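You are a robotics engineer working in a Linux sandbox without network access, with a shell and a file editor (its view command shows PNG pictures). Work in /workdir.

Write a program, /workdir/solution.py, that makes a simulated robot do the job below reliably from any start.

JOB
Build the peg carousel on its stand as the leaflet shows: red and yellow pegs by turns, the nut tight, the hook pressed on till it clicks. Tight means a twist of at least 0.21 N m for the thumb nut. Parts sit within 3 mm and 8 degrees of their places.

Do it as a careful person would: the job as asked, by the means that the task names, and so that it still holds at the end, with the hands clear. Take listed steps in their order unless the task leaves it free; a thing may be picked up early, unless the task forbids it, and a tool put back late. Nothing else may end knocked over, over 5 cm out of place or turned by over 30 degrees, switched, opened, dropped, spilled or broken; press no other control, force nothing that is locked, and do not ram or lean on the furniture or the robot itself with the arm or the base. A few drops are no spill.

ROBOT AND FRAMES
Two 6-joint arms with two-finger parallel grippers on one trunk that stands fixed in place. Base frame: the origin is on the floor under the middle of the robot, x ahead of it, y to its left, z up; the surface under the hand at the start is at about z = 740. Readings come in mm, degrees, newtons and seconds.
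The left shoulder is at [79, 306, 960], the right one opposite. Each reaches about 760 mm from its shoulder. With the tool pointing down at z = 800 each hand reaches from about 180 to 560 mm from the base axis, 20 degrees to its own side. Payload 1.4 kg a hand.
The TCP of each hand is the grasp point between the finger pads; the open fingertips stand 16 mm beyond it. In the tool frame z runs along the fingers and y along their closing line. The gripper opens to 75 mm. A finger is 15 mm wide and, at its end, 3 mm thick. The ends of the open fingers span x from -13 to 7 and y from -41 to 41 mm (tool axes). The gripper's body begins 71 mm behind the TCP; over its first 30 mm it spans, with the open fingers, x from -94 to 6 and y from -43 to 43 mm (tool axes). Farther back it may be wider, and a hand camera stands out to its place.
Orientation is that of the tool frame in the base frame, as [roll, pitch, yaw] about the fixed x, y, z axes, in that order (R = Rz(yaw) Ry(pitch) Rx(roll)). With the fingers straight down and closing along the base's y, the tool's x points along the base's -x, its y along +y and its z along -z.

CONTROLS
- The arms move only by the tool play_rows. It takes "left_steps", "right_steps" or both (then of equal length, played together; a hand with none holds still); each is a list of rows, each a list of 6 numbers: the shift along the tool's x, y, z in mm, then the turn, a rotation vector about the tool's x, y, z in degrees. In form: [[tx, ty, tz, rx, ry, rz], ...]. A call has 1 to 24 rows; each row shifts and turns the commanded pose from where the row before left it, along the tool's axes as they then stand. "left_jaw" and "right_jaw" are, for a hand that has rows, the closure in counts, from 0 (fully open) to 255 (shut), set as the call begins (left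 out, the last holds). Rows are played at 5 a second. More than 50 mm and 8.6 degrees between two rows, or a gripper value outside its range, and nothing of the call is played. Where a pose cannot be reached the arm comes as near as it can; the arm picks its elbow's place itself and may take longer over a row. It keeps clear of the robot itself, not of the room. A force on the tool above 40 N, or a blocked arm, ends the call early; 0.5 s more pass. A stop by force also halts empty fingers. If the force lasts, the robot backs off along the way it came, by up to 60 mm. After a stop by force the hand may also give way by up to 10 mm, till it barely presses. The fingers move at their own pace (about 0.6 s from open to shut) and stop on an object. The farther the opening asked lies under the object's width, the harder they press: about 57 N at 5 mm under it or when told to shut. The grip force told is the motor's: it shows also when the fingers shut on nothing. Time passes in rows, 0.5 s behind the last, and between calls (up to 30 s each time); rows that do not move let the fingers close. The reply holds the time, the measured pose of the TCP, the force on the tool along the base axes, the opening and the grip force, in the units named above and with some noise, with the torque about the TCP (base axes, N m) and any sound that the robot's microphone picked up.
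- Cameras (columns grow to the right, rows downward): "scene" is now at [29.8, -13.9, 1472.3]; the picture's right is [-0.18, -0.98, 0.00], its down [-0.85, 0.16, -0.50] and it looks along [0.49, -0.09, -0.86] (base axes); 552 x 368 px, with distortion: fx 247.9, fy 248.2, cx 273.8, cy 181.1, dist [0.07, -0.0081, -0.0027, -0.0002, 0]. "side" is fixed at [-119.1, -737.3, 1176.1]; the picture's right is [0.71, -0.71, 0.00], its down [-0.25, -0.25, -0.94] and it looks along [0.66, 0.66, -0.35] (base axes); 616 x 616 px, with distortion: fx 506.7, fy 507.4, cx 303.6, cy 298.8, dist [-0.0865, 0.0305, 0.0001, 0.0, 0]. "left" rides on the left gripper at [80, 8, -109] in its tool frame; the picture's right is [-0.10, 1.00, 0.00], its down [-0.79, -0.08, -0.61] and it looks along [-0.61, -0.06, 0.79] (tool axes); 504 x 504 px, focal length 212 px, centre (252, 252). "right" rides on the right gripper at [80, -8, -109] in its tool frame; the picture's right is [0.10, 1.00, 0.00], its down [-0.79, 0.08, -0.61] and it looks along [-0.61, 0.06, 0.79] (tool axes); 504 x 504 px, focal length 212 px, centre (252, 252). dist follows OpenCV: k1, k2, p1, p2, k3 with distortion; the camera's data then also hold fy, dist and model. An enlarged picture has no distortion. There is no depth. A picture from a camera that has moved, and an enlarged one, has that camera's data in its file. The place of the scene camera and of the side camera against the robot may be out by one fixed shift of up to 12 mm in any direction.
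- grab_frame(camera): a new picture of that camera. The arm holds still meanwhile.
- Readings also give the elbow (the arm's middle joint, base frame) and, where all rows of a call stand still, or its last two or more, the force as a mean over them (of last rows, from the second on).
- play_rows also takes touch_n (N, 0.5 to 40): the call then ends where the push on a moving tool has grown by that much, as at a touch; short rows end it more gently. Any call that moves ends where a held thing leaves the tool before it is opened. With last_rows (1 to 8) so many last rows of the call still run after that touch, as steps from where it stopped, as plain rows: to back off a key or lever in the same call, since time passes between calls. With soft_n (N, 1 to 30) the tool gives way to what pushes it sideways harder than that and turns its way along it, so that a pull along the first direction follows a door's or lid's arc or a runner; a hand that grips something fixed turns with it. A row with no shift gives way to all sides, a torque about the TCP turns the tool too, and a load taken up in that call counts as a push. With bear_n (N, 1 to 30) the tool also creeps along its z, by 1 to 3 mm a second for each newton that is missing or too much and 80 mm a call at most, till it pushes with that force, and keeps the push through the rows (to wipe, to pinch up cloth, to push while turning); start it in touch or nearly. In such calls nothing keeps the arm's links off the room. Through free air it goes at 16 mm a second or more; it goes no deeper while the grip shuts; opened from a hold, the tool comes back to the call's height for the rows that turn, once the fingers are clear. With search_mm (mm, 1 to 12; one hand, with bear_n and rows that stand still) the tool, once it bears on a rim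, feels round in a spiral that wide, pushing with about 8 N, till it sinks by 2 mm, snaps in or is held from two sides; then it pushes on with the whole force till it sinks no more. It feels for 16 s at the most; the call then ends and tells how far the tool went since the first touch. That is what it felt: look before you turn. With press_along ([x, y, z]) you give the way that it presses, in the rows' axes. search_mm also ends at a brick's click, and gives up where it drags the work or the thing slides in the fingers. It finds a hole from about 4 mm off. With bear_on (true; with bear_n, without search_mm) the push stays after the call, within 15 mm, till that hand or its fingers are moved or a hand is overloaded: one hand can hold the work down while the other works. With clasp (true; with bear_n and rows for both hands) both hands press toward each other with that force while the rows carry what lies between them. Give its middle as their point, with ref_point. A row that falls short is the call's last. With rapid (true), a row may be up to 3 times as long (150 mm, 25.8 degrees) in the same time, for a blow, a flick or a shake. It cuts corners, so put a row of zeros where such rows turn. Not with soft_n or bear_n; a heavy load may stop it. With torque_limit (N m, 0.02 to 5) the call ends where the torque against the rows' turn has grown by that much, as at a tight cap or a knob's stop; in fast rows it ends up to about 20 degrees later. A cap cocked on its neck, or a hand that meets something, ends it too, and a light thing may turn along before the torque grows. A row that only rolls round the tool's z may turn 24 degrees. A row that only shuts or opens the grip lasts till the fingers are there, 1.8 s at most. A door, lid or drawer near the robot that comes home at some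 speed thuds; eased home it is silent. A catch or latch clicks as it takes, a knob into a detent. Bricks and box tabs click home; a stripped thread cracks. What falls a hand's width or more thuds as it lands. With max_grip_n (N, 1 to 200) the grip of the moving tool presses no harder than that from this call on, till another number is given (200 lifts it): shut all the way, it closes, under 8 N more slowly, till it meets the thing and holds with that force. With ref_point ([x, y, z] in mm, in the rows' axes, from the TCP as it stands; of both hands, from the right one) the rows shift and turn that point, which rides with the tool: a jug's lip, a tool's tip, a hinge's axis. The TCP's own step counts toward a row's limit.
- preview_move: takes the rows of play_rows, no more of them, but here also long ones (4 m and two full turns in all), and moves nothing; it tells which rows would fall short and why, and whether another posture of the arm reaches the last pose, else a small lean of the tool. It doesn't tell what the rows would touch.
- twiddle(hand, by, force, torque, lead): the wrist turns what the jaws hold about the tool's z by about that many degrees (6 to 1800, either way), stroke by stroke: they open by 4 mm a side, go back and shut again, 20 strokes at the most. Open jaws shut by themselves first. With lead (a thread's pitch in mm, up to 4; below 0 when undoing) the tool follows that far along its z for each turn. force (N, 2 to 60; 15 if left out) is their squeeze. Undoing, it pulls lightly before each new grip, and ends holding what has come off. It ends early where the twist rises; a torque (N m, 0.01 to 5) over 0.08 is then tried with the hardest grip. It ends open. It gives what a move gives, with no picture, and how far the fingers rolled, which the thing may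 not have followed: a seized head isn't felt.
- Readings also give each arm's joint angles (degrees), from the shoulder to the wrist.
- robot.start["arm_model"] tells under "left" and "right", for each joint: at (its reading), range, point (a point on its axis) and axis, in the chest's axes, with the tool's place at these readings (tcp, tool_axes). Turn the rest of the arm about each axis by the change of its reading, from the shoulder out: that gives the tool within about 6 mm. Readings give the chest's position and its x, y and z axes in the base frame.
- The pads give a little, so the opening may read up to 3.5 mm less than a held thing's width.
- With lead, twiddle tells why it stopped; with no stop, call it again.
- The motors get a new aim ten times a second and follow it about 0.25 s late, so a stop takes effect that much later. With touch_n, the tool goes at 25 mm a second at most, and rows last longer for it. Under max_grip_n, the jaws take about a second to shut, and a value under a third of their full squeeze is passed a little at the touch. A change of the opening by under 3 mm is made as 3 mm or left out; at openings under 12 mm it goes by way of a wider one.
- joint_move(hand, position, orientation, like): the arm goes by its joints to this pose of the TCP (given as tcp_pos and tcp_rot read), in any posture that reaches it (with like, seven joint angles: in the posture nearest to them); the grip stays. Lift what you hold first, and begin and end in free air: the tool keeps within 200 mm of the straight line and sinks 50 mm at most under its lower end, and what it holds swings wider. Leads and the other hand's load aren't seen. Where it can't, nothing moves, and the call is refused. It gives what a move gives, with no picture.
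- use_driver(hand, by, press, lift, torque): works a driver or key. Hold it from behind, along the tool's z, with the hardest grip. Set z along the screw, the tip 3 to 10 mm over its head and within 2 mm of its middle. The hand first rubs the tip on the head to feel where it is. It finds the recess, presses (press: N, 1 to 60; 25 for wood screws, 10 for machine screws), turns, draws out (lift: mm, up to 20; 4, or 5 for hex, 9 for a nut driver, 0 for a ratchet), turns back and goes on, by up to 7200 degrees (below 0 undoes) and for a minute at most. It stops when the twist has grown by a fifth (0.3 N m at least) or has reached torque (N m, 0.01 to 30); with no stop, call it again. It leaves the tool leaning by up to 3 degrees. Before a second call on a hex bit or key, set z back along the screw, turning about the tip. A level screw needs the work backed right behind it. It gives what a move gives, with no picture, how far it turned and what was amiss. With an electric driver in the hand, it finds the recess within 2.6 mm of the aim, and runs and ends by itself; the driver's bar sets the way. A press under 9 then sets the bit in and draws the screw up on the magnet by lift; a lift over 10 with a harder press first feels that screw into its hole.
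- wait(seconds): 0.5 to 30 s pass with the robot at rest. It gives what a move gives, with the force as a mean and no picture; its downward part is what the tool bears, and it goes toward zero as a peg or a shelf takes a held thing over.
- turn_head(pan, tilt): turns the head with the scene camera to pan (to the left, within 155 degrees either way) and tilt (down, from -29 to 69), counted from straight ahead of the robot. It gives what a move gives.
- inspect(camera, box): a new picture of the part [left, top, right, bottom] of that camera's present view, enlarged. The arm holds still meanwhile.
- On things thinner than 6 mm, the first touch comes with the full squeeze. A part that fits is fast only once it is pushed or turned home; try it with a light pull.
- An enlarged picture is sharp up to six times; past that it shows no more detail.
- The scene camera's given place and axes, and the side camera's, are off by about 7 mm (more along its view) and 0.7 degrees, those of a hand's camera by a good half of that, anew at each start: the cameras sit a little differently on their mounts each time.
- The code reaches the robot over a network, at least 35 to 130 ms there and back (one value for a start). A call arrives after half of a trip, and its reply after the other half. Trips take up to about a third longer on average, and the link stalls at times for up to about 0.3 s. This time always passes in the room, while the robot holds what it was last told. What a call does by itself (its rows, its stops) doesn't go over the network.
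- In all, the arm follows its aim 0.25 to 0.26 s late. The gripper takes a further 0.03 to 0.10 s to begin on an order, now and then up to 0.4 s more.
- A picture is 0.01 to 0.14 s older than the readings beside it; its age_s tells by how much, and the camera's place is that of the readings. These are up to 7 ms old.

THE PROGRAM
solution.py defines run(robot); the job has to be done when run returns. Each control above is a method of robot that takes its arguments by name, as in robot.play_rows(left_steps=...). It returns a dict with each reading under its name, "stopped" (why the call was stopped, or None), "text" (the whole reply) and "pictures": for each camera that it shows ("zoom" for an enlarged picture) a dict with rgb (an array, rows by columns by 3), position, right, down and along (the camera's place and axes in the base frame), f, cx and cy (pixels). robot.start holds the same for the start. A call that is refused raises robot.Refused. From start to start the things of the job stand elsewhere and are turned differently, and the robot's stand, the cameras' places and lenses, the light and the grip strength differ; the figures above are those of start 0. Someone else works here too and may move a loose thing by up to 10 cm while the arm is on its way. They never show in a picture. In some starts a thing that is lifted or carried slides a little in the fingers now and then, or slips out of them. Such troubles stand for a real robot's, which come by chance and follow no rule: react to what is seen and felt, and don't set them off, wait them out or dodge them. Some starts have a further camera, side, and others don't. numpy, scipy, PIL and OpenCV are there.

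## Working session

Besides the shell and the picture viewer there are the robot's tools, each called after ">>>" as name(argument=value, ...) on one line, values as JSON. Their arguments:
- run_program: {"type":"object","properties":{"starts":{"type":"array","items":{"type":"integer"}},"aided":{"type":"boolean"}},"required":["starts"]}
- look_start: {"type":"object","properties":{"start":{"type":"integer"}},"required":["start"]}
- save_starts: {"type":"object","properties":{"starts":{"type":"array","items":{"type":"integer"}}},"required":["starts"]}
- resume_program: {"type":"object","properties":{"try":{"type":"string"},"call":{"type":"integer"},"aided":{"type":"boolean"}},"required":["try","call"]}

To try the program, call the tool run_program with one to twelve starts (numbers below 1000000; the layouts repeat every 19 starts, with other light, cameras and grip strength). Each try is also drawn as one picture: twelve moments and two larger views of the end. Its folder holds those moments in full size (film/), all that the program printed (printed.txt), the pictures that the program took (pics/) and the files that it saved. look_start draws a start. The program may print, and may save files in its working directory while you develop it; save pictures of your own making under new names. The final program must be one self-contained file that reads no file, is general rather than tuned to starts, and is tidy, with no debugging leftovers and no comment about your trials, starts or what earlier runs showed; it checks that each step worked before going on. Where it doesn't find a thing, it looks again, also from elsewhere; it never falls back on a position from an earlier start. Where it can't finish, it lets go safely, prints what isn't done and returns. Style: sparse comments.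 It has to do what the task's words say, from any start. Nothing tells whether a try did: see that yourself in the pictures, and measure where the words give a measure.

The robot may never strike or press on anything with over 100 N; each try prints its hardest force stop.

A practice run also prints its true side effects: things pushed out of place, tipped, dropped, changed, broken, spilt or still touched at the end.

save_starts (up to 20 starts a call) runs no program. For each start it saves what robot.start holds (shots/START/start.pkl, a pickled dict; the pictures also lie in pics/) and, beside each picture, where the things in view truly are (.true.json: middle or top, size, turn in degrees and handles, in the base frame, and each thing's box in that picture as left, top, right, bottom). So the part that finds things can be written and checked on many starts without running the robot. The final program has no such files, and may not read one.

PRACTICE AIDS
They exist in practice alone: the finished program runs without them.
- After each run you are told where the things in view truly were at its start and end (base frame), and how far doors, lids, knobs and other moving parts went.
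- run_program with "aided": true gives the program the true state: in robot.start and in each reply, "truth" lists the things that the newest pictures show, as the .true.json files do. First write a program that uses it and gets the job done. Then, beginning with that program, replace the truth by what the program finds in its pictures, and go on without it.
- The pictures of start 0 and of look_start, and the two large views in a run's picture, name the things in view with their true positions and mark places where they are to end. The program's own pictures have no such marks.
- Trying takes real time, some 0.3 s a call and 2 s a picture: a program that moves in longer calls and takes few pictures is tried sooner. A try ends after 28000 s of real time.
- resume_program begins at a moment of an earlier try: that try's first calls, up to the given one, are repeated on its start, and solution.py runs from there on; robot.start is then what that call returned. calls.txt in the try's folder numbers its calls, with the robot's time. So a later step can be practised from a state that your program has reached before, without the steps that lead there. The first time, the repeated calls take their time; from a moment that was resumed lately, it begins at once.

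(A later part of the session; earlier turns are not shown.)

```bash
cd /workdir; cat src/h_route.py
```

```text
# ---------------------------------------------------------------- plans

HOP, PASS, DETOUR, HAND_GAP, RACK_DROP = 1.3, 1.4, 6.0, 5.0, 8.0
OPENINGS = (20.0, 9.0)
COMPASS = rot(EZ, np.arange(0, 360, 22.5)) @ EX
EXITS = np.r_[[EZ], unit(COMPASS + 1.7 * EZ), unit(COMPASS + 0.7 * EZ), unit(COMPASS + 0.15 * EZ)]
STABLE = {'arm': [0], 'red': [1, 2], 'yellow': [1, 2], 'cover': [0], 'nut': [0], 'hook': [1, 2]}
SLOTS = np.array([pose(rot(EZ, yaw), [x, y, RACK_TOP]) for x in RACK_X for y in range(-330, -205, 15) for yaw in (90.0, 270.0)])


def hanging(T):
    return (T[..., 2, 3] > RACK_TOP - 3) & (T[..., 2, 3] < RACK_TOP + RACK_DROP + 1) & (T[..., 2, 2] > 0.9)


def steady(kind, T):
    """Whether a part stays as it is when it is let go on the mat."""
    return (T[..., 2, :3] @ np.array([rest[2, :3] for rest, _ in RESTS[kind]]).T).max(-1) > 0.99


class Leg:
    """What a hand does next with a part: fit it, stop with it on the mat, pass it on, or just take it and see."""

    def __init__(self, cost=NEVER, h=0, g=0, action='take', target=None, detail=None):
        self.cost, self.hand, self.g, self.action, self.target, self.detail = cost, HANDS[h], g, action, target, detail

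    def __lt__(self, other):
        return self.cost < other.cost


class Planner:
    """Judges tool poses by the arms' reach, by the room round them and by what has failed there."""

    def __init__(self, arms, world):
        self.arms, self.world, self.rng, self.failed = arms, world, np.random.default_rng(0), {hand: [] for hand in HANDS}

    def reach(self, hand, T, rise=0.0):
        """The cost of a hand's posture at tool poses, also when backed off and lifted."""
        cost = sum((1.2 * (unlike(T, X) < 1) for X in self.failed[hand]), np.zeros(len(T)))
        for X, weight in ((T, 1.0), (backed(T, LOOK_BACK), 0.2), (shifted(T, rise * EZ), 0.5)):
            k = np.flatnonzero(np.isfinite(cost))
            q, margin = self.arms[hand].joints(X[k])
            strain = 1.2 * np.exp(-np.maximum(margin, 0) / 8) + 0.5 * np.exp((26 - np.maximum(q[:, 2], 26)) / 20)
            cost[k] += np.where(margin > 2, weight * strain, NEVER)
            if X is T:
                cost += 0.1 * (q[:, 5] / 90) ** 2 + 0.6 * (1 + T[:, 2, 2])
                fine = np.isfinite(cost)
                cost[fine] += np.where(self.world.wrist_room(hand, q[fine]) > 10, 0, NEVER)
        return cost

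    def access(self, T, width, cloud):
        """The cost of the tight spots on the way to tool poses, and the opening to come with."""
        cost, opening = np.full(len(T), NEVER), width + OPENINGS[0]
        shut = np.minimum(gripper_room(T, width, cloud), 8.0)
        for extra, price in zip(OPENINGS, (0, 0.35)):
            room = np.minimum(floor_room(T, width + extra) * 2 + 1, shut)
            for back in (0, 8, 20, 36, LOOK_BACK):
                todo = np.flatnonzero((room > 1.2) & (cost > price + 0.1))
                if len(todo):
                    room[todo] = np.minimum(room[todo], gripper_room(backed(T[todo], back), width[todo] + extra, cloud))
            new = np.where((room > 1.2) & (cost > price + 0.1), price + 1.5 * ((8 - room) / 7) ** 2, NEVER)
            cost, opening = np.minimum(cost, new), np.where(new < cost, width + extra, opening)
        fine = np.flatnonzero(np.isfinite(cost))
        if len(fine):
            cost[fine] += 0.7 * (least(SIGHT_FIELD, T[fine], cloud[::2], SIGHT.points) < 0)
        return cost, opening

    def exits(self, part, cloud):
        """The shifts that take a lying part clear without catching on anything, the steepest first."""
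        steps, found = np.arange(0, 76, 5.0), []
        for way in EXITS:
            room = part_room(part.kind, shifted(np.array([part.T] * len(steps)), steps[:, None] * way), cloud)
            clear = (room > 8) & (steps >= 30)
            end = clear.argmax() if clear.any() else len(steps) - 1
            if room[:end + 1].min() > min(room[0], 1.0) - 1.7 and room[end] > 3:
                found.append(way * steps[end])
                if way[2] == 1 or len(found) == 4:
                    break
        return found

    def lifts(self, part, T, width, cloud):
        """For each tool pose, the shift that takes the part clear, or zeros."""
        lifts = np.zeros((len(T), 3))
        for way in self.exits(part, cloud):
            k = np.flatnonzero(~lifts.any(1))
            for share in (0.3, 0.6, 1.0):
                k = k[gripper_room(shifted(T[k], share * way), width[k], cloud) > 0.5]
            lifts[k] = way
        return lifts

    def takes(self, part, cloud):
        """For each hand and grasp, the cost of taking a part up."""
        grasps = GRASPS[part.kind]
        cost = Stops(self, grasps, part.T[None], 30, cloud).checked(0) + grasps.cost
        g = np.flatnonzero(np.isfinite(cost).any(0))
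        cost[:, g[~self.lifts(part, part.T @ grasps.T[g], grasps.width[g], cloud).any(1)]] = NEVER
        return cost

    def spots(self, part, rests, cloud, count=100):
        """Free places on the mat or in the rack where a part may be put down, and a cost for each."""
        rng, n = self.rng, 1500
        T = pose(rot(EZ, rng.uniform(0, 360, n)), np.c_[rng.uniform(-170, 110, n), rng.uniform(-370, 370, n), np.zeros(n)])
        T = T @ np.array(rests)[np.arange(n) % len(rests)]
        T = np.concatenate([part.spots[~hanging(part.spots)], T])
        P = apply(T, block(*zip(part.shape.low, part.shape.high)))
        T = T[(floor_height(P - 8 * EX) == 0).all(1) & (floor_height(P) == 0).all(1) & (np.linalg.norm(P[..., :2], axis=2).min(1) > 105)]
        T = T[part_room(part.kind, T, cloud) > 12][:count]
        others = [p for p in self.world.loose() if p is not part]
        if part.kind in PEGS:
            slots = SLOTS[part_room(part.kind, SLOTS, cloud_of([(HUB, STILL)] + [p.body for p in others])) > 10]
            T = np.r_[slots, shifted(slots[:len(slots) * (part.T is None)], RACK_DROP * EZ), T]
        apart = np.linalg.norm(apply(T, part.shape.centre)[:, None] - np.array([p.centre for p in others] + [ORIGIN]), axis=2)
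        crowd = np.exp(-(apart / 70) ** 2).sum(1)
        return T, np.where(hanging(T), 0.3 * crowd + (T[:, 2, 3] - RACK_TOP) / 10, 1.5 * crowd + 2.0 * ~steady(part.kind, T))

    def meeting(self, left, right, cloud):
        """The cost and the pose of a part in the air at which both hands have it by these grasps."""
        wrists = unit(apply(left, -TOOL_OFFSET) - apply(right, -TOOL_OFFSET))
        ways = [unit([x, 1, z]) for x in (-0.5, 0, 0.5) for z in (-0.45, 0, 0.45)]
        R = np.concatenate([rot(way, np.arange(0.0, 360, 15)) @ swing(wrists, way) for way in ways])
        middle = apply(inv(self.world.kit), ORIGIN)[1]
        spots = np.array([[x, middle + y, z] for x in (-135, -70) for y in (-70, 0, 70) for z in (120, 170, 235)])
        X = pose(R, spots[:, None] - R @ (left[:3, 3] + right[:3, 3]) / 2).reshape(-1, 4, 4)
        cost = 0.3 * self.reach('left', X @ left) + 0.3 * self.reach('right', X @ right) + np.repeat(spots[:, 2] - 120, len(R)) / 250
        best = np.argsort(cost)[:150]
        best = best[np.isfinite(cost[best])]
        best = best[arms_apart('left', *(self.arms[hand].joints(X[best] @ T)[0] for hand, T in zip(HANDS, (left, right)))) > 8]
        for T in (left, backed(left, LOOK_BACK), right, backed(right, LOOK_BACK)):
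            best = best[np.minimum(gripper_room(X[best] @ T, 50, cloud), floor_room(X[best] @ T, 50)) > 16]
        return (cost[best[0]], X[best[0]]) if len(best) else (NEVER, None)


class Stops:
    """The cost of each hand and grasp at some poses of a part. Obstacles are looked at only when asked for."""

    def __init__(self, planner, grasps, poses, rise, cloud, wanted=True):
        self.planner, self.grasps, self.poses, self.cloud = planner, grasps, poses, cloud
        self.cost = np.full((len(poses), 2, len(grasps)), NEVER, np.float32)
        self.known = np.zeros((len(poses), len(grasps)), bool)
        n, g = np.nonzero((poses[:, 2, :3] @ grasps.T[:, :3, 2].T < -0.15) & wanted)
        T = poses[n] @ grasps.T[g]
        for h, hand in enumerate(HANDS):
            self.cost[n, h, g] = planner.reach(hand, T, np.broadcast_to(rise, (len(poses), 1))[n])
        n, g = np.nonzero(np.isfinite(self.cost).any(1))
        low = floor_room(poses[n] @ grasps.T[g], grasps.width[g] + OPENINGS[1]) < 0.1
        self.cost[n[low], :, g[low]] = NEVER

    def check(self, n, g):
        n, g = np.unique(np.c_[n, g][~self.known[n, g]], axis=0).T
        if len(n):
            self.cost[n, :, g] += self.planner.access(self.poses[n] @ self.grasps.T[g], self.grasps.width[g], self.cloud)[0][:, None]
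            self.known[n, g] = True

    def checked(self, n):
        g = np.flatnonzero(np.isfinite(self.cost[n]).any(0))
        self.check(np.full(len(g), n), g)
        return self.cost[n]

    def best(self, start):
        """The least total cost, with its pose, hand and grasp."""
        for _ in range(30):
            total = (self.cost + start).ravel()
            order = np.flatnonzero(np.isfinite(total))
            if not len(order):
                break
            order = order[np.argsort(total[order])]
            n, h, g = np.unravel_index(order, self.cost.shape)
            done = self.known[n, g]
            k = done.argmax()
            if done[k] and total[order[k]] < total[order[0]] + 0.15:
                return total[order[k]], n[k], h[k], g[k]
            self.check(n[~done][:80], g[~done][:80])
        total = np.where(self.known[:, None], self.cost + start, NEVER)
        return (total.min(), *np.unravel_index(total.argmin(), total.shape))


class Route:
    """The ways of taking a part, lying or held, to one of some goal poses."""

    def __init__(self, planner, part, goals, holder=None):
        self.planner, self.part, self.goals, self.grasps = planner, part, goals, GRASPS[part.kind]
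        self.cloud = planner.world.cloud(part)
        if holder:
            self.grasps = self.grasps.with_grip(backed(holder.grip, 1.0), holder.width + 1.5, holder.grade)
            start = np.full((2, len(self.grasps)), NEVER)
            start[HANDS.index(holder.hand), -1] = 0
        else:
            start = planner.takes(part, self.cloud)
        rough = np.where(self.grasps.grade == ROUGH, start, NEVER)
        self.unsure = Leg(rough.min() + HOP + 2.2, *np.unravel_index(rough.argmin(), rough.shape))
        self.start = np.where(self.grasps.grade == ROUGH, NEVER, start)
        self.end, self.backs, self.hop = None, {}, HOP + 0.25 * max(part.moves - bool(holder), 0)

    def first_leg(self, aside=False):
        """The first leg of the cheapest way. A part that goes aside is only put down where it can be had later."""
        if not np.isfinite(self.start).any():
            return self.unsure
        part = self.part
        if aside:
            self.cloud = np.r_[self.cloud, CAROUSELS[part.kind]]
        drops = np.tile(DROPS[part.kind], len(self.goals))[:, None]
        goals = shifted(np.repeat(self.goals, len(DROPS[part.kind]), 0), drops * EZ)
        self.end = Stops(self.planner, self.grasps, goals, HOVER[part.kind] - drops, self.planner.world.cloud(part), self.grasps.grade == SURE)
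        self.end.cost += drops[..., None] / 25
        if aside:
            return min(self.by_stop(NEVER, 0.0), self.unsure)
        cost, n, h, g = self.end.best(self.start)
        best = Leg(cost, h, g, 'fit', n // len(DROPS[part.kind]), drops[n, 0])
        if best.cost > self.start.min() + self.hop + 0.6:
            best = min(best, self.by_stop(best.cost, 0.8))
        if best.cost > self.start.min() + PASS + 0.9 and part.kind not in ('nut', 'cover'):
            best = min(best, self.by_passing(best.cost))
        return min(best, self.unsure)

    def by_stop(self, limit, rack_cost):
        grasps, start, part = self.grasps, self.start, self.part
        rests = [RESTS[part.kind][n][0] for n in STABLE[part.kind]]
        if part.kind == 'arm':
            rests.append(max((T for T, _ in RESTS['arm']), key=lambda T: T[2, :3] @ part.lay[2, :3]))
        if part.T is None and not steady(part.kind, part.lay):
            rests.append(resting(part.kind, part.lay[:3, :3]))
        spots, crowding = self.planner.spots(part, rests, self.cloud)
        crowding += rack_cost * hanging(spots)
        detour = DETOUR * (1 + hanging(spots) * (rack_cost > 0))
        onward = self.end.cost.min(0) + grasps.cost
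        sparse = (np.arange(len(grasps)) % 3 == 0) & (grasps.cost < 1.2) & (grasps.grade != ROUGH)
        wanted = np.isfinite(start).any(0) & (start.min(0) < start.min() + 2) | np.isfinite(onward).any(0) & sparse
        middle = Stops(self.planner, grasps, spots, np.where(hanging(spots), HOVER['red'], 30)[:, None], self.cloud, wanted)
        bound = (middle.cost + start).min((1, 2)) + self.hop + crowding
        bound += np.minimum((middle.cost + onward).min((1, 2)), detour + middle.cost.min((1, 2)))
        best, order = Leg(limit), np.argsort(bound)
        level = hanging(spots[order]) * (1 + (spots[order, 2, 3] > RACK_TOP + 3))
        for s in np.r_[order[level == 1][:4], order[level == 2][:4], order[level == 0][:10]]:
            if bound[s] < best.cost - 0.1:
                there = middle.checked(s)
                h, g = np.unravel_index((start + there).argmin(), there.shape)
                cost = start[h, g] + there[h, g] + self.hop + crowding[s] + min(self.end.best(there + grasps.cost)[0], detour[s] + there.min())
                best = min(best, Leg(cost, h, g, 'stop', spots[s]))
        if best.action != 'stop':
            return Leg()
        part.spots = np.r_[[best.target], part.spots[:3]]
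        return best

    def beside(self, g, wanted):
        """The cost of each wanted grasp while the other hand has the part by grasp g."""
        grasps, T = self.grasps, self.grasps.T[g]
        cost = np.full(len(grasps), NEVER)
        k = np.flatnonzero(wanted & (grasps.cost < 1.2) & (grasps.grade != ROUGH) & (grasps.T[:, :3, 2] @ T[:3, 2] < 0.45))
        k = k[::len(k) // 400 + 1]
        cloud = np.r_[gripper_cloud(T, grasps.width[g] + 6), gripper_cloud(backed(T, 25), grasps.width[g] + 12)[::3]]
        room = np.full(len(k), HAND_GAP + 10)
        for back in (0, 20, 45):
            todo = room > HAND_GAP
            room[todo] = np.minimum(room[todo], gripper_room(backed(grasps.T[k[todo]], back), grasps.width[k[todo]] + 14, cloud))
        cost[k] = np.where(room > HAND_GAP, grasps.cost[k] + ((HAND_GAP + 10 - room) / 10) ** 2, NEVER)
        return cost

    def handed_back(self, h):
        """For each grasp of the other hand, the cost of passing the part to hand h and fitting it."""
        if h not in self.backs:
            grasps, mine = self.grasps, np.arange(2)[:, None] == h
            ends = grasps.varied(np.where(mine, self.end.cost.min(0) + grasps.cost, NEVER), 4)
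            self.backs[h] = PASS + np.min([self.beside(g, True) + self.end.best(
                np.where(mine & (unlike(grasps.T, grasps.T[g]) < 0.5), grasps.cost, NEVER))[0] for _, g in ends], 0)
        return self.backs[h]

    def laid_down(self):
        """For each grasp, about the cost of laying the part down, taking it anew and fitting it."""
        grasps, flat = self.grasps, False
        for n in STABLE[self.part.kind]:
            T = RESTS[self.part.kind][n][0] @ grasps.T
            flat |= (T[:, 2, 2] < -0.8) & (floor_room(T, grasps.width + OPENINGS[1]) > 1)
        return np.where(flat, self.end.best(np.where(flat, grasps.cost, NEVER))[0] + self.hop + 1.5 + DETOUR * self.part.passed, NEVER)

    def by_passing(self, limit):
        """Hand the part over. The other hand then fits it, lays it down or hands it back."""
        grasps, best = self.grasps, Leg(limit)
        onward, laid = self.end.cost.min(0), self.laid_down()
        for h, g in grasps.varied(self.start, 7):
            base, there = self.start[h, g] + PASS, np.full(onward.shape, NEVER)
            for then, least_cost in (('fit', onward[1 - h].min()), ('lay', laid.min()), ('pass', PASS + onward[h].min())):
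                if base + least_cost > best.cost - 0.4:
                    continue
                rest = np.where(np.isfinite(onward[1 - h]), 0, NEVER) if then == 'fit' else laid if then == 'lay' else self.handed_back(h)
                there[1 - h] = self.beside(g, np.isfinite(rest)) + rest
                for _ in range(4):
                    cost, taker = self.end.best(there)[::3] if then == 'fit' else (there.min(), there[1 - h].argmin())
                    if base + cost >= best.cost:
                        break
                    effort, X = self.planner.meeting(*grasps.T[[g, taker] if h == 0 else [taker, g]], self.cloud)
                    best = min(best, Leg(base + cost + effort, h, g, 'pass', X, taker))
                    if effort < 0.8:
                        break
                    there[:, unlike(grasps.T, grasps.T[taker]) < 1] = NEVER
        return best if best.action == 'pass' else Leg()


# ---------------------------------------------------------------- sliding a part that can't be grasped

RUN_UP = 6.0
TIPS = both_fingers(rectangle((-5, 7), (0, 2.8), TIP), 0)
LEANS = np.array([rot(EZ, way) @ rot(EY, -tilt) @ DOWN @ rot(EZ, roll) for tilt in (0, 14, 28, 42, 52, 59)
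                  for way in range(0, 360 if tilt else 1, 15) for roll in range(0, 360, 30 if tilt else 15)])


def strokes(part):
    """Yields a point for the fingertips, a way, and the part's pose after each 5 mm of that way.

    The cover is drawn along by its top, any other part is pushed from behind."""
    P = apply(part.T, SKINS[part.shape])
    middle, inertia = P.mean(0), P[:, :2].var(0).sum()
    for way in COMPASS:
        if part.kind == 'cover':
            for touch in apply(part.T, np.r_[circle(10.5, 15.3, 4), circle(32, 3.2, 6)]):
                yield touch, way, shifted(np.array([part.T] * 27), np.arange(27)[:, None] * 5 * way)
            continue
        for aside in np.array([0, -1, 1, -2, 2, -3, 3, -4.5, 4.5, -6, 6]) * np.sqrt(inertia) / 4:
            near = P[np.abs((P - middle) @ np.cross(EZ, way) - aside) < 4]
            if len(near):
                touch, poses = middle + aside * np.cross(EZ, way) + ((near - middle) @ way).min() * way, [part.T]
                touch[2] = max(near[:, 2].min() + 1, floor_height(touch - RUN_UP * way) + 2.5, floor_height(touch) + 2.5)
                while len(poses) < 23 and gap(poses[-1], part.T)[1] < 80:
                    at, centre = apply(poses[-1] @ inv(part.T), np.array([touch, middle]))
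                    lever = (at - centre) * [1, 1, 0]
                    turn = np.degrees(np.cross(lever, 5 * way)[2] / (inertia + lever @ lever))
                    poses.append(shifted(turned(poses[-1], rot(EZ, turn), at), 5 * way))
                yield touch, way, np.array(poses)


def finger_stroke(planner, part, touch, way, length, cloud):
    """The cheapest way for shut fingers to make a stroke: the cost, the hand and its pose at the first touch."""
    pushing = part.kind != 'cover'
    tips = TIPS @ np.swapaxes(LEANS, 1, 2)
    share = np.exp(tips @ (way * pushing - EZ) / 1.5)[..., None]
    T = pose(LEANS, touch - np.c_[((share * tips).sum(1) / share.sum(1))[:, :2], tips[..., 2].min(1)])
    start, end = shifted(T, -RUN_UP * way if pushing else 3 * EZ), shifted(T, way * length)
    cost = np.array([planner.reach(hand, start, 20) + 0.5 * planner.reach(hand, end, 20) for hand in HANDS])
    k = np.flatnonzero(np.isfinite(cost).any(0))
    for back in (0, 15):
        k = k[gripper_room(backed(start[k], back), 0, cloud_of([part.body])) > 1.0]
    room = np.full(len(T), 8.0)
    for X in ([backed(X, back) for back in (0, 15, 35, LOOK_BACK) for X in (start, end)]
              + [shifted(T, way * d) for d in np.arange(0, length, 7.0)]):
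        if len(k):
            room[k] = np.minimum(room[k], np.minimum(gripper_room(X[k], 0, cloud), 4 * floor_room(X[k], 0)))
            k = k[room[k] > 2]
    if not len(k):
        return NEVER, None, None
    cost = cost[:, k] + (8 - room[k]) / 6
    h, n = np.unravel_index(cost.argmin(), cost.shape)
    return cost[h, n], HANDS[h], T[k[n]]


def plan_slide(planner, part):
    """How to slide a part to where it can be grasped: a hand, its pose at the first touch and a shift; or None."""
    cloud, own = planner.world.cloud(part), SKINS[part.shape][::3]
    snug = min(part_room(part.kind, part.T[None], cloud)[0], 2)
    options, ends, costs = [], [], []
    for touch, way, poses in strokes(part):
        P = apply(poses, own)
        height = (P[..., 2] - floor_height(P)).min(1)
        inside = (P[..., :2] > [MAT_X[0] - 5, WORK_Y[0] + 20]).all((1, 2)) & (P[..., :2] < [WORK_X[1], WORK_Y[1] - 20]).all((1, 2))
        rub = snug - part_room(part.kind, poses, cloud)
        for n in {min(n, len(poses) - 1) for n in (4, 7, 11, 18, 26)}:
            if inside[n] and height[:n + 1].min() > min(height[0], 0) - 2:
                options.append((touch, way, 5.0 * n))
                ends.append(poses[n])
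                costs.append(n / 30 + gap(poses[n], part.T)[1] / 60 + 3.0 * (rub[:n + 1].max() > 1.5))
    grasps = GRASPS[part.kind]
    grasps = grasps[planner.rng.permutation(len(grasps))[:800]]
    stops = Stops(planner, grasps, np.array(ends), 30, np.r_[cloud, CAROUSELS[part.kind]])
    worth = grasps.cost + 2.0 * (grasps.grade == ROUGH)
    shoulders = apply(inv(planner.world.kit), np.array(list(ARM_BASE.values())))
    far = np.linalg.norm(apply(np.array(ends), part.shape.centre)[:, None, :2] - shoulders[:, :2], axis=2).min(1)
    hopeless = DETOUR + np.abs(far - 450) / 50 - np.array([length for *_, length in options]) / 100
    bound = costs + np.minimum((stops.cost + worth).min((1, 2)), hopeless)
    best = (NEVER, None)
    for s in np.argsort(bound):
        if bound[s] > best[0] - 0.5:
            break
        cost = costs[s] + min((stops.checked(s) + worth).min(), hopeless[s])
        if cost < best[0] - 0.5:
            touch, way, length = options[s]
            effort, hand, T = finger_stroke(planner, part, touch, way, length, cloud)
            best = min(best, (cost + effort, (hand, T, way * length)), key=lambda b: b[0])
    note('slide', part.kind, '%.1f' % best[0], best[1] and (best[1][0], best[1][1][:3, 2], apply(inv(part.T) @ best[1][1], TIP * EZ), best[1][2]))  #DBG
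    return best[1]
```

```bash
cd /workdir; cat src/f_find.py src/e_arm.py
```

```text
# ---------------------------------------------------------------- finding things in pictures

ORIGIN, STILL = np.zeros(3), np.eye(4)
WORK_X, WORK_Y = (-215.0, 300.0), (-530.0, 530.0)
COLOURS = {'arm': WHITE, 'red': RED, 'yellow': YELLOW, 'cover': TEAL, 'nut': BLACK, 'hook': TEAL}
COUNTS = {'cover': 1, 'hook': 1, 'red': 3, 'yellow': 3, 'nut': 1, 'arm': 6}


def resting(kind, R):
    """The pose in which a part turned by R has its middle over the origin and touches z = 0."""
    shape = SHAPES[kind]
    return pose(R, [*-(R @ shape.centre)[:2], -(shape.corners @ R[2]).min()])


def rest_poses(kind):
    """The ways in which a part lies on a flat top, each with the turn after which it looks the same."""
    upright, upturned = np.eye(3), rot(EX, 180)
    peg = [(upright, 180), (rot(EY, 96), 360), (rot(EX, 97), 360), (upturned, 180)]
    arm = [(rot(EY, slope) @ rot(EX, roll), 360) for roll, slope in ((0, 5.3), (90, -2.9), (-90, -2.9), (180, 0))]
    ways = {'arm': arm,
            'red': peg, 'yellow': peg, 'cover': [(upright, 1), (upturned, 1)], 'nut': [(upright, 1), (rot(EX, 90), 180)],
            'hook': [(upright, 360), (rot(EY, 96), 360), (rot(EY, -96), 360)]}[kind]
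    return [(resting(kind, R), period) for R, period in ways]


RESTS = {kind: rest_poses(kind) for kind in SHAPES}


def white_balance(view):
    mat = view.mat_colours()
    if len(mat) > 12:
        grey = np.median(mat, 0)
        view.balance(grey.mean() / grey)
    return view.gains


def blobs(mask, least):
    count, labels, stats, _ = cv2.connectedComponentsWithStats(mask.astype(np.uint8))
    return [(labels == n, stats[n]) for n in np.argsort(-stats[:, 4]) if n and stats[n, 4] >= least]


def disc(radius):
    return cv2.getStructuringElement(cv2.MORPH_ELLIPSE, (2 * int(radius) + 1,) * 2)


def find_kit(picture, top):
    """The kit's pose in the base frame from a wide picture, or None. top is the likely height of the mat."""
    camera = camera_pose(picture)
    view = View(picture, camera)
    grey = view.image[(view.image.min(2) > 60) & (view.image.max(2) < 240)].mean(0)
    view.balance((grey.mean() / grey) ** 0.6)
    places = []
    teal = cv2.morphologyEx(cv2.morphologyEx(view.share(TEAL), cv2.MORPH_CLOSE, disc(2)), cv2.MORPH_OPEN, disc(view.f / 55))
    for mask, _ in blobs(teal > 0.4, 60):
        P = view.on_plane(np.argwhere(mask)[:, ::-1], top + HUB_TOP - 4)
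        if np.hypot(*P.mean(0)[:2]) < 1000:
            places.append((np.abs(P.std(0)[:2] - 23).sum(), P.mean(0)))
    for yaw in sorted(range(-176, 180, 8), key=abs):
        for _, place in sorted(places, key=lambda p: p[0])[:4]:
            view = View(picture, inv(pose(rot(EZ, yaw), [*place[:2], top])) @ camera)
            white_balance(view)
            centre = inv(view.T)[:3, 3]
            _, support, count = fit_camera(view, [(STAND, STILL), (HUB, STILL)], [], centre,
                                           [(view.T, spread(8, [0.7, 0.7, 6]))], [8, 5, 3, 2])
            if support > 0.5 and count > 150:
                kit = camera @ inv(view.T)
                return pose(rot(EZ, np.degrees(np.arctan2(kit[1, 0], kit[0, 0]))), kit[:3, 3])


def mosaic(wide, tiles, f=1000.0):
    """Enlarged pictures joined into one, with the exposure of the wide picture."""
    spans = [(np.array([[0, 0], t['rgb'].shape[1::-1]]) - [t['cx'], t['cy']]) / t['f'] * f for t in tiles]
    low = np.min(spans, (0, 1))
    size = tuple(int(v) for v in np.max(spans, (0, 1)) - low)

    def laid(picture, image):
        s = f / picture['f']
        shift = (0.5 - np.array([picture['cx'], picture['cy']])) * s - low - 0.5
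        return cv2.warpAffine(image, np.c_[np.eye(2) * s, shift], size).astype(np.float32)

    rough = laid(wide, wide['rgb'])
    total, weight = rough * 1e-4, np.full(rough.shape[:2], 1e-4, np.float32)
    for tile in tiles:
        rows, columns = (np.minimum(np.arange(n), np.arange(n)[::-1]) for n in tile['rgb'].shape[:2])
        share = laid(tile, ramp(np.minimum.outer(rows, columns), 1, 26).astype(np.float32))
        image = laid(tile, tile['rgb'])
        a, b = rough[::3, ::3][share[::3, ::3] > 0.5], image[::3, ::3][share[::3, ::3] > 0.5]
        plain = (b.max(1) < 235) & (a.min(1) > 30)
        total += image * np.median(a[plain] / np.maximum(b[plain], 1), 0) * share[..., None]
        weight += share
    return dict(wide, rgb=total / weight[..., None], f=f, cx=-low[0], cy=-low[1])


def outline_on_table(view, mask):
    return view.on_plane(cv2.convexHull(cv2.findNonZero(mask.astype(np.uint8)))[:, 0], TABLE_Z)


def area_mask(view, x, y, z):
    return silhouette(view, Shape([Solid(block(x, y, z), PLAIN)], step=100), STILL) > 0


def find_clutter(view):
    """The leaflet and other large things on the table as rough solids."""
    px = view.f / np.linalg.norm(view.T[:3, 3])
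    table = area_mask(view, (WORK_X[0] + 15, 450), (-590, 590), (TABLE_Z, TABLE_Z + 1))
    table &= ~area_mask(view, MAT_X, MAT_Y, (TABLE_Z, 0))
    plain = np.median(view.image[table], 0)
    tint = np.linalg.norm(unit(view.image) - unit(plain), axis=2)
    card = cv2.morphologyEx(((view.share(WHITE) > 0.5) & table).astype(np.uint8), cv2.MORPH_CLOSE, disc(3 * px))
    for contour in cv2.findContours(card, cv2.RETR_EXTERNAL, cv2.CHAIN_APPROX_SIMPLE)[0]:
        cv2.drawContours(card, [contour], -1, 1, -1)
    solids, covered = [], np.zeros_like(card)
    for mask, _ in blobs(cv2.morphologyEx(card, cv2.MORPH_OPEN, np.ones((int(28 * px),) * 2, np.uint8)), 5000 * px * px):
        P = outline_on_table(view, mask)
        sides = np.roll(P, -1, 0) - P
        n = np.argmax(np.linalg.norm(sides, axis=1) * ((P + sides / 2)[:, 0] < P[:, 0].mean()))
        along = unit(sides[n])
        back = np.cross(along, EZ) * np.sign(along[1])
        reach = (P[np.abs((P - P[n]) @ back) < 25] - P[n]) @ along
        solids.append(Solid([P[n] + along * a + back * b + EZ * z for a in (reach.min() - 4, reach.max() + 4)
                             for b, z in ((-5, 0), (150, 0), (150, 270), (55, 270))], PLAIN))
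        cv2.fillConvexPoly(covered, cv2.convexHull(cv2.findNonZero(mask.astype(np.uint8))), 1)
    other = ((tint > 0.13) & (view.share(TEAL) < 0.1) & table & (covered == 0)).astype(np.uint8)
    other = cv2.morphologyEx(cv2.morphologyEx(other, cv2.MORPH_CLOSE, disc(3 * px)), cv2.MORPH_OPEN, disc(16 * px))
    for mask, _ in blobs(other, 3000 * px * px):
        P = outline_on_table(view, mask)
        solids.append(Solid(np.r_[P, P.mean(0) + 0.85 * (P - P.mean(0)) + 110 * EZ], PLAIN))
    return solids


def out_of_bounds(view, clutter):
    """The pixels that show neither the work area nor what lies in it."""
    uv = np.mgrid[:view.w:3, :view.h:3].T
    P = np.array([view.on_plane(uv.reshape(-1, 2), z) for z in (TABLE_Z, 40)])
    away = ((P[..., :2] < [WORK_X[0], WORK_Y[0]]) | (P[..., :2] > [WORK_X[1], WORK_Y[1]])).any(2).all(0)
    away |= view.blocked(apply(inv(view.T), P[0])) | np.any([s.hides(P[0], view.T[:3, 3], 2.0) for s in clutter], 0)
    return cv2.resize(away.reshape(uv.shape[:2]).astype(np.uint8), (view.w, view.h)) > 0


class Part:
    """A part: its pose (None while it is held), other poses that it may have, and its place on the carousel."""

    def __init__(self, kind, T):
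        self.kind, self.shape, self.T, self.lay = kind, SHAPES[kind], T, T
        self.place, self.fast, self.moves, self.passed = None, False, 0, False
        self.rivals, self.spots = [], np.zeros((0, 4, 4))

    @property
    def body(self):
        return self.shape, self.T

    @property
    def centre(self):
        return apply(self.T, self.shape.centre)


def evidence(view, colour, ignored):
    """Per pixel: 1 for this colour, -1 for background, near 0 for what may hide a part."""
    share = view.share(colour)
    hiding = np.max([view.share(c) for c in (WOOD, TEAL, RED, YELLOW, WHITE) if c != colour], 0)
    return np.where(ignored, -0.15, share - (1 - share) * (1 - 0.85 * hiding)).astype(np.float32)


def window(view, centre, radius):
    """Corner and size of the part of the view that shows a ball, and the pixels to a millimetre there."""
    C = apply(inv(view.T), centre)
    px = view.f / max(C[2], 30)
    half = radius * px * np.linalg.norm(C) / max(C[2], 30)
    low = np.clip(view.project(C) - half, 0, [view.w - 2, view.h - 2]).astype(int)
    high = np.clip(view.project(C) + half, low + 2, [view.w, view.h]).astype(int)
    return low, high - low, px


def covered(view, weight, shape, T):
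    """The evidence under a part's outline in square millimetres, and its mean."""
    low, size, px = window(view, apply(T, shape.centre), shape.radius + 2)
    mask = silhouette(view, shape, T, low, tuple(size[::-1])) > 0
    values = weight[low[1]:low[1] + size[1], low[0]:low[0] + size[0]][mask]
    return values.sum() / px ** 2, values.mean() if len(values) else -1.0


def guesses(view, kind, weight, pixel, level=0.0, slopes=(-11, 0, 9)):
    """Poses that rest at a level near a pixel and whose outlines cover the most evidence, the best first."""
    shape, spot, found = SHAPES[kind], view.on_plane(pixel, level + 10), []
    low, size, px = window(view, spot, 2 * shape.radius + 15)
    scale = min(1.0, 0.6 / px)
    patch = cv2.resize(weight[low[1]:low[1] + size[1], low[0]:low[0] + size[0]], None, fx=scale, fy=scale,
                       interpolation=cv2.INTER_AREA)
    rests = RESTS[kind]
    if kind == 'arm':
        rests = [(resting(kind, rot(EY, slope) @ T[:3, :3]), period) for T, period in rests for slope in slopes]
    for way, (rest, period) in enumerate(rests):
        height = apply(rest, shape.centre)[2] + level
        middle = view.on_plane(pixel, height)
        for yaw in range(0, period, 5 if kind == 'arm' else 10):
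            T = pose(rot(EZ, yaw), [*middle[:2], level]) @ rest
            mask = silhouette(view, shape, T, low, patch.shape, scale)
            x, y, w, h = cv2.boundingRect(mask)
            if w:
                _, best, _, at = cv2.minMaxLoc(cv2.matchTemplate(patch, mask[y:y + h, x:x + w].astype(np.float32), cv2.TM_CCORR))
                moved = view.on_plane(view.pixel(middle) + (np.array(at) - [x, y]) / scale, height)
                found.append((best, way, yaw, shifted(T, moved - middle)))
    found.sort(key=lambda f: -f[0])
    kept = []
    for f in found:
        if f[0] > 0.6 * found[0][0] and all(f[1] != g[1] or abs(wrap(f[2] - g[2])) > 20 for g in kept):
            kept.append(f)
    return [f[3] for f in kept[:10]]


def floor_height(P):
    on_mat = (P[..., 0] > MAT_X[0]) & (P[..., 0] < MAT_X[1]) & (np.abs(P[..., 1]) < MAT_Y[1])
    return np.where(on_mat, 0.0, TABLE_Z)


def to_rest(shape, T, ray, supports):
    """Slide a part along the line of sight until it lies on something. Returns the pose and whether it does."""
    steps = np.arange(-24, 25, 0.5)
    P = apply(T, shape.P[::3]) + steps[:, None, None] * ray
    room = (P[..., 2] - floor_height(P)).min(1)
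    for other, X in supports:
        if np.linalg.norm(apply(X, other.centre) - apply(T, shape.centre)) < other.radius + shape.radius + 24:
            Q = apply(inv(X), P)
            for s in other.solids:
                near = ((Q > s.low - 1) & (Q < s.high + 1)).all(-1)
                depth = np.full(near.shape, 9.0)
                depth[near] = s.depth(Q[near]) + 7 * other.halo
                room = np.minimum(room, depth.min(1))
    n = np.flatnonzero(room >= min(room.max() - 0.2, -0.4))[-1]
    return shifted(T, steps[n] * ray), n < len(steps) - 1


def nearest_twin(kind, T, like):
    """Of the poses that look the same as T, the one nearest to another."""
    twins = {'arm': [0], 'hook': [0], 'red': [0, 180], 'yellow': [0, 180]}.get(kind, np.arange(360))
    twins = T @ pose(rot(EZ, np.array(twins, float)))
    return twins[np.einsum('nij,ij->n', twins[:, :3, :3], like[:3, :3]).argmax()]


def judged(view, kind, weight, start, others, likely=1.0, settle=True):
    """Fit a lying part from a starting pose. Returns its worth, the mean evidence, the edge support and the pose."""
    shape = SHAPES[kind]
    reaches = np.clip(np.array([5, 3, 2]) * window(view, apply(start, shape.centre), 1)[2], 2.5, 24)
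    T = fit_body([view], shape, start, [(start, spread([8, 8, 1], [3, 3, 10]))], reaches[:2], others)[0]
    if settle:
        T, borne = to_rest(shape, T, unit(apply(T, shape.centre) - view.T[:3, 3]), others)
        likely *= (0.8 if T[2, 2] < -0.5 else 1.0) * (1.0 if borne else 0.5)
    T, _, support = fit_body([view], shape, T, [(T, spread([8, 8, 2.5], 6))], reaches[1:], others)
    area, mean = covered(view, weight, shape, T)
    return max(area, 0) * (0.5 + support[:2].sum()) * likely, mean, support[0], T


def find_parts(view, kind, count, known, ignored, hints=()):
    """Up to count more parts of a kind, besides the known bodies, outside the ignored pixels."""
    shape, colour, found = SHAPES[kind], COLOURS[kind], []
    px = view.f / np.linalg.norm(view.T[:3, 3])
    ignored = ignored.copy()

    def explain(other, T):
        ignored[cv2.dilate(silhouette(view, other, T), disc(1.5 * px + 0.5)) > 0] = True

    for other, T in known:
        if (other.colour == colour).any():
            explain(other, T)
    tried = np.zeros_like(ignored)
    for _ in range(count + 6):
        weight = evidence(view, colour, ignored)
        solid = cv2.morphologyEx(((weight > 0.7) & ~tried).astype(np.uint8), cv2.MORPH_OPEN, disc(1.5 * px))
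        spots = blobs(solid, 25 * px * px)
        if not spots or len(found) >= count:
            break
        mask, others = spots[0][0], list(known) + [p.body for p in found]
        pixel = np.argwhere(mask).mean(0)[::-1]
        starts = guesses(view, kind, weight, pixel)
        if np.hypot(*view.on_plane(pixel, HUB_TOP + 15)[:2]) < 150:
            starts += guesses(view, kind, weight, pixel, HUB_TOP + 6)[:5]
        fits = [judged(view, kind, weight, T, others) for T in starts]
        fits += [judged(view, kind, weight, T, others, 1.05, False) for T in hints
                 if np.linalg.norm(view.pixel(apply(T, shape.centre)) - pixel) < shape.radius * px]
        if kind == 'arm' and max((f[2] for f in fits), default=0) < 0.7:
            fits += [judged(view, kind, weight, T, others, 0.9) for T in guesses(view, kind, weight, pixel, 0, (-45, -28, 24, 42))]
        fits.sort(key=lambda f: -f[0])
        if fits and fits[0][1] > 0.25 and fits[0][2] > (0.65 if kind == 'nut' else 0.5):
            part = Part(kind, fits[0][3])
            part.seen = fits[0][1:3]  #DBG
            for worth, _, _, T in fits:
                if worth > 0.78 * fits[0][0] and all(np.dot(gap(nearest_twin(kind, T, X), X), [1, 0.4]) > 7 for X in [part.T] + part.rivals):
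                    part.rivals.append(T)
            found.append(part)
            explain(*part.body)
        else:
            tried |= mask
    return found


# ---------------------------------------------------------------- one arm: calibration and motion

DEAD_BAND = np.array([0.38, 0.85, 0.5, 0.45, 0.46, 0.42])
BACKLASH = np.array([0.16, 0.03, 0.03, 0.02, 0.04, 0.02])
STIFFNESS = np.array([1.4, 1.4, 1.4, 0.175, 0.175, 0.175])  # N m to a degree
AIM_SPARE = np.array([1.0, 1.0, 4.0, 0.6, 0.6, 0.6])
LEAST_STEP = np.array([0.02, 0.04, 0.04, 0.05, 0.05, 0.1])
LOCAL_ERROR = np.array([1.0, 1.0, 1.0, 0.3, 0.3, 0.3])


class Calibration:
    """A Kalman filter on the joints' zeros, a shift of the base and an error that is local to a posture."""

    def __init__(self, hand):
        self.hand, self.last = hand, None
        self.x = np.zeros(15)
        self.P = np.diag(np.r_[1.0, 1.2, 1.2, 2.2, 2.0, 2.2, 12, 12, 9, LOCAL_ERROR] ** 2)
        # The readings are best in the middle of the work space, so the shift goes with the zeros.
        middle = np.array([0, 25, 85, 65, 0, 0.0])
        link = np.eye(15)
        link[6:9, :6] = -self.jacobian(middle, np.eye(4))[:3, :6]
        self.P = link @ self.P @ link.T

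    def tool(self, q, kit, x=None):
        x = self.x if x is None else x
        T = fk(self.hand, q + x[:6])
        T = pose(from_vec(x[9:])[:3, :3] @ T[..., :3, :3], T[..., :3, 3] + x[6:9] + x[9:12])
        return inv(kit) @ T

    def joints(self, T, kit):
        T, x = kit @ T, self.x
        return ik(self.hand, pose(from_vec(x[9:])[:3, :3].T @ T[..., :3, :3], T[..., :3, 3] - x[6:9] - x[9:12]), x[:6])

    def jacobian(self, q, kit):
        T = self.tool(q, kit)
        return np.array([offset_from(self.tool(q, kit, self.x + d), T, np.zeros(3)) for d in np.eye(15) * 0.01]).T * 100

    def expect(self, q, kit, drift=0.2):
        """The covariance of the tool's pose at a posture."""
        if self.last is not None:
            keep = np.r_[np.ones(9), np.full(6, np.exp(-np.abs(q - self.last) @ [8, 8, 6, 4, 3, 2] / 250))]
            self.x = self.x * keep
            self.P = self.P * np.outer(keep, keep) + np.diag((1 - keep ** 2) * np.r_[np.zeros(9), LOCAL_ERROR ** 2])
        self.P = self.P + np.diag(np.r_[np.zeros(9), drift * LOCAL_ERROR] ** 2)
        self.last = q
        J = self.jacobian(q, kit)
        return J @ self.P @ J.T

    def learn(self, q, kit, T, info):
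        """Take in a tool pose that was fitted with the expected covariance as its prior."""
        J = self.jacobian(q, kit)
        S = J @ self.P @ J.T
        gain = self.P @ J.T @ np.linalg.inv(S)
        for _ in range(2):
            self.x = self.x + gain @ offset_from(T, self.tool(q, kit), np.zeros(3))
        self.P = self.P - gain @ (S - np.linalg.inv(info)) @ gain.T


class Arm:
    """Poses are true ones in the kit frame; q and aim are as the robot reads and commands them."""

    def __init__(self, rig, hand):
        self.rig, self.hand, self.cal, self.q = rig, hand, Calibration(hand), np.zeros(6)
        self.read(rig.reply)
        self.aim = read_pose(rig.reply, hand)
        picture = rig.reply['pictures'][hand]
        self.mount = inv(self.aim) @ camera_pose(picture)
        self.lens = picture['f'], np.array([picture['cx'], picture['cy']]), len(picture['rgb'])
        self.lag = np.array([-DEAD_BAND, DEAD_BAND])
        self.held, self.grip, self.grade, self.gains = None, None, None, np.ones(3)

    def read(self, reply):
        motors = ik(self.hand, read_pose(reply, self.hand))[0]
        self.q = np.clip(self.q, motors - BACKLASH, motors + BACKLASH)
        self.moment = np.array(reply[self.hand + '_moment'])
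        self.width, self.squeeze = reply[self.hand + '_width'], reply[self.hand + '_gripper_force']
        self.force = np.array(reply[self.hand + '_contact_force'])

    def tool(self, q=None):
        return self.cal.tool(self.q if q is None else q, self.rig.kit)

    def joints(self, T):
        return self.cal.joints(T, self.rig.kit)

    def load(self):
        """The pose of the held part."""
        return self.tool() @ inv(self.grip)

    def play(self, aims, **options):
        """Play joint aims as rows. Only a touch that was asked for may end them early."""
        rows = []
        for T in fk(self.hand, np.clip(aims, LOW - AIM_SPARE, HIGH + AIM_SPARE)):
            v = to_vec(inv(self.aim) @ T)
            count = int(max(np.linalg.norm(v[:3]) / 48, np.linalg.norm(v[3:]) / 8.3)) + 1
            for X in blend(self.aim, T, np.arange(1, count + 1) / count):
                v = to_vec(inv(self.aim) @ X)
                rows.append([round(float(a), 1) for a in v[:3]] + [round(float(a), 2) for a in v[3:]])
                self.aim = self.aim @ from_vec(rows[-1])
        for first in range(0, len(rows), 24):
            reply = self.rig.call('play_rows', **{self.hand + '_steps': rows[first:first + 24]}, **options)
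            if reply['stopped'] or 'out of reach' in reply['text']:
                self.rig.relax()
                if 'touch_n' in options:
                    return
                raise Trouble(f"the {self.hand} hand stopped short: {reply['stopped'] or 'out of reach'}")

    def rates(self, q, point):
        """How a point of the tool shifts and turns for a degree of each joint."""
        return np.array([offset_from(self.tool(q + d), self.tool(q), point) for d in np.eye(6) * 0.01]).T * 100

    def lead(self, q, point, force):
        """How far the joints' aims must lead for a point of the tool to push with a force."""
        return force @ np.degrees(self.rates(q, point)[:3]) / 1000 / STIFFNESS

    def outward(self, T):
        """The level way from the shoulder to a pose."""
        return unit((T[:3, 3] - apply(inv(self.rig.kit), ARM_BASE[self.hand])) * [1, 1, 0])

    def follow(self, path, trust=1.0, free=True, **options):
        """Go along joint positions, with each joint's aim ahead by its friction."""
        start, ahead = self.q, ik(self.hand, self.aim)[0] - self.q
        at, aims = start.copy(), []
        way = np.zeros(6)
        moving = np.abs(np.array(path) - start).max(0) > LEAST_STEP
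        for q in path:
            step = moving & (np.abs(q - at) > LEAST_STEP)
            way, at = np.where(step, np.sign(q - at), way), np.where(step, q, at)
            lag = np.where(way > 0, self.lag[1], self.lag[0])
            taut = ahead / lag > 0.6
            aims.append(np.where(way == 0, start + 0.6 * ahead,
                                 q + np.where(taut & (np.abs(q - start) < 0.5), ahead, trust * lag)))
        self.play(aims, **options)
        seen = ik(self.hand, self.aim)[0] - self.q
        if free and (np.abs(seen) > DEAD_BAND + 2.5).any():
            self.rig.relax()
        elif free:
            for side, sign in enumerate((-1, 1)):
                moved = (way == sign) & ((self.q - start) * sign > 0.15)
                new = sign * np.clip(sign * seen, 0.4 * DEAD_BAND, 1.6 * DEAD_BAND)
                self.lag[side] += np.where(moved, 0.3 * (new - self.lag[side]), 0)

    def line(self, T, step=6.0, **options):
        """Go straight to a pose."""
        now = self.tool()
        far, turn = gap(now, T)
        count = int(max(far / step, turn / step * 2)) + 1
        self.follow(self.joints(blend(now, T, np.arange(1, count + 1) / count))[0], **options)

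    def settle(self, T, point=(0, 0, 0), near=(0.5, 0.5, 0.7), lean=0.8, tries=10):
        """Bring a point of the tool to where it is at pose T. Returns the error left, in tolerances (outward, across, up)."""
        out = self.outward(T)
        scale = block_diag(np.array([out, np.cross(EZ, out), EZ]) / np.c_[list(near)], np.eye(3) / lean)
        for n in range(tries + 1):
            error = scale @ offset_from(T, self.tool(), point)
            if np.abs(error).max() < 1 or n == tries:
                return np.abs(error).max()
            if n == 6 and np.abs(error).max() > 3:
                self.rig.relax()
            J = scale @ self.rates(self.q, point)
            turn = np.linalg.solve(J.T @ J + np.eye(6) * 0.5, J.T @ error)
            self.follow([self.q + turn * min(1, 3 / np.abs(turn).max())], trust=0.8)

    def jaw(self, opening, force=200):
        """Set the fingers. As they let go the aim goes slack, so that friction keeps the arm where it is."""
        counts = int(np.clip(round(255 * (1 - opening / 75)), 0, 255))
        aim = self.q + self.lag.mean(0) if opening and self.squeeze > 2 else ik(self.hand, self.aim)[0]
        self.play([aim], max_grip_n=force, **{self.hand + '_jaw': counts})
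        for _ in range(3):
            if abs(self.width - opening) > 3 and self.squeeze < min(0.5 * force, 4):
                self.rig.call('wait', seconds=0.5)


class Rig:
    """The robot, with its latest readings."""

    def __init__(self, robot):
        self.robot, self.reply, self.kit, self.clicks = robot, robot.start, np.eye(4), 0
        self.arms = {hand: Arm(self, hand) for hand in HANDS}

    def call(self, name, **arguments):
        self.reply = getattr(self.robot, name)(**arguments)
        self.clicks += any(line.startswith('heard') and ('snap' in line or 'click' in line)
                           for line in self.reply['text'].splitlines())
        if 'left_tcp_pos' in self.reply:
            for arm in self.arms.values():
                arm.read(self.reply)
        return self.reply

    def relax(self):
        """Command the arms to where they are, so that their aims are known again."""
        note('relax')  #DBG
        for hand, arm in self.arms.items():
            arm.aim = fk(hand, np.clip(arm.q, LOW, HIGH))
            with contextlib.suppress(self.robot.Refused):
                self.call('joint_move', hand=hand, position=arm.aim[:3, 3].tolist(), like=joints_told(hand, arm.q),
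                          orientation=Rotation.from_matrix(arm.aim[:3, :3]).as_euler('xyz', degrees=True).tolist())

    def picture(self, camera, box=None):
        if box is None:
            return self.call('grab_frame', camera=camera)['pictures'][camera]
        return self.call('inspect', camera=camera, box=[int(v) for v in box])['pictures']['zoom']
```

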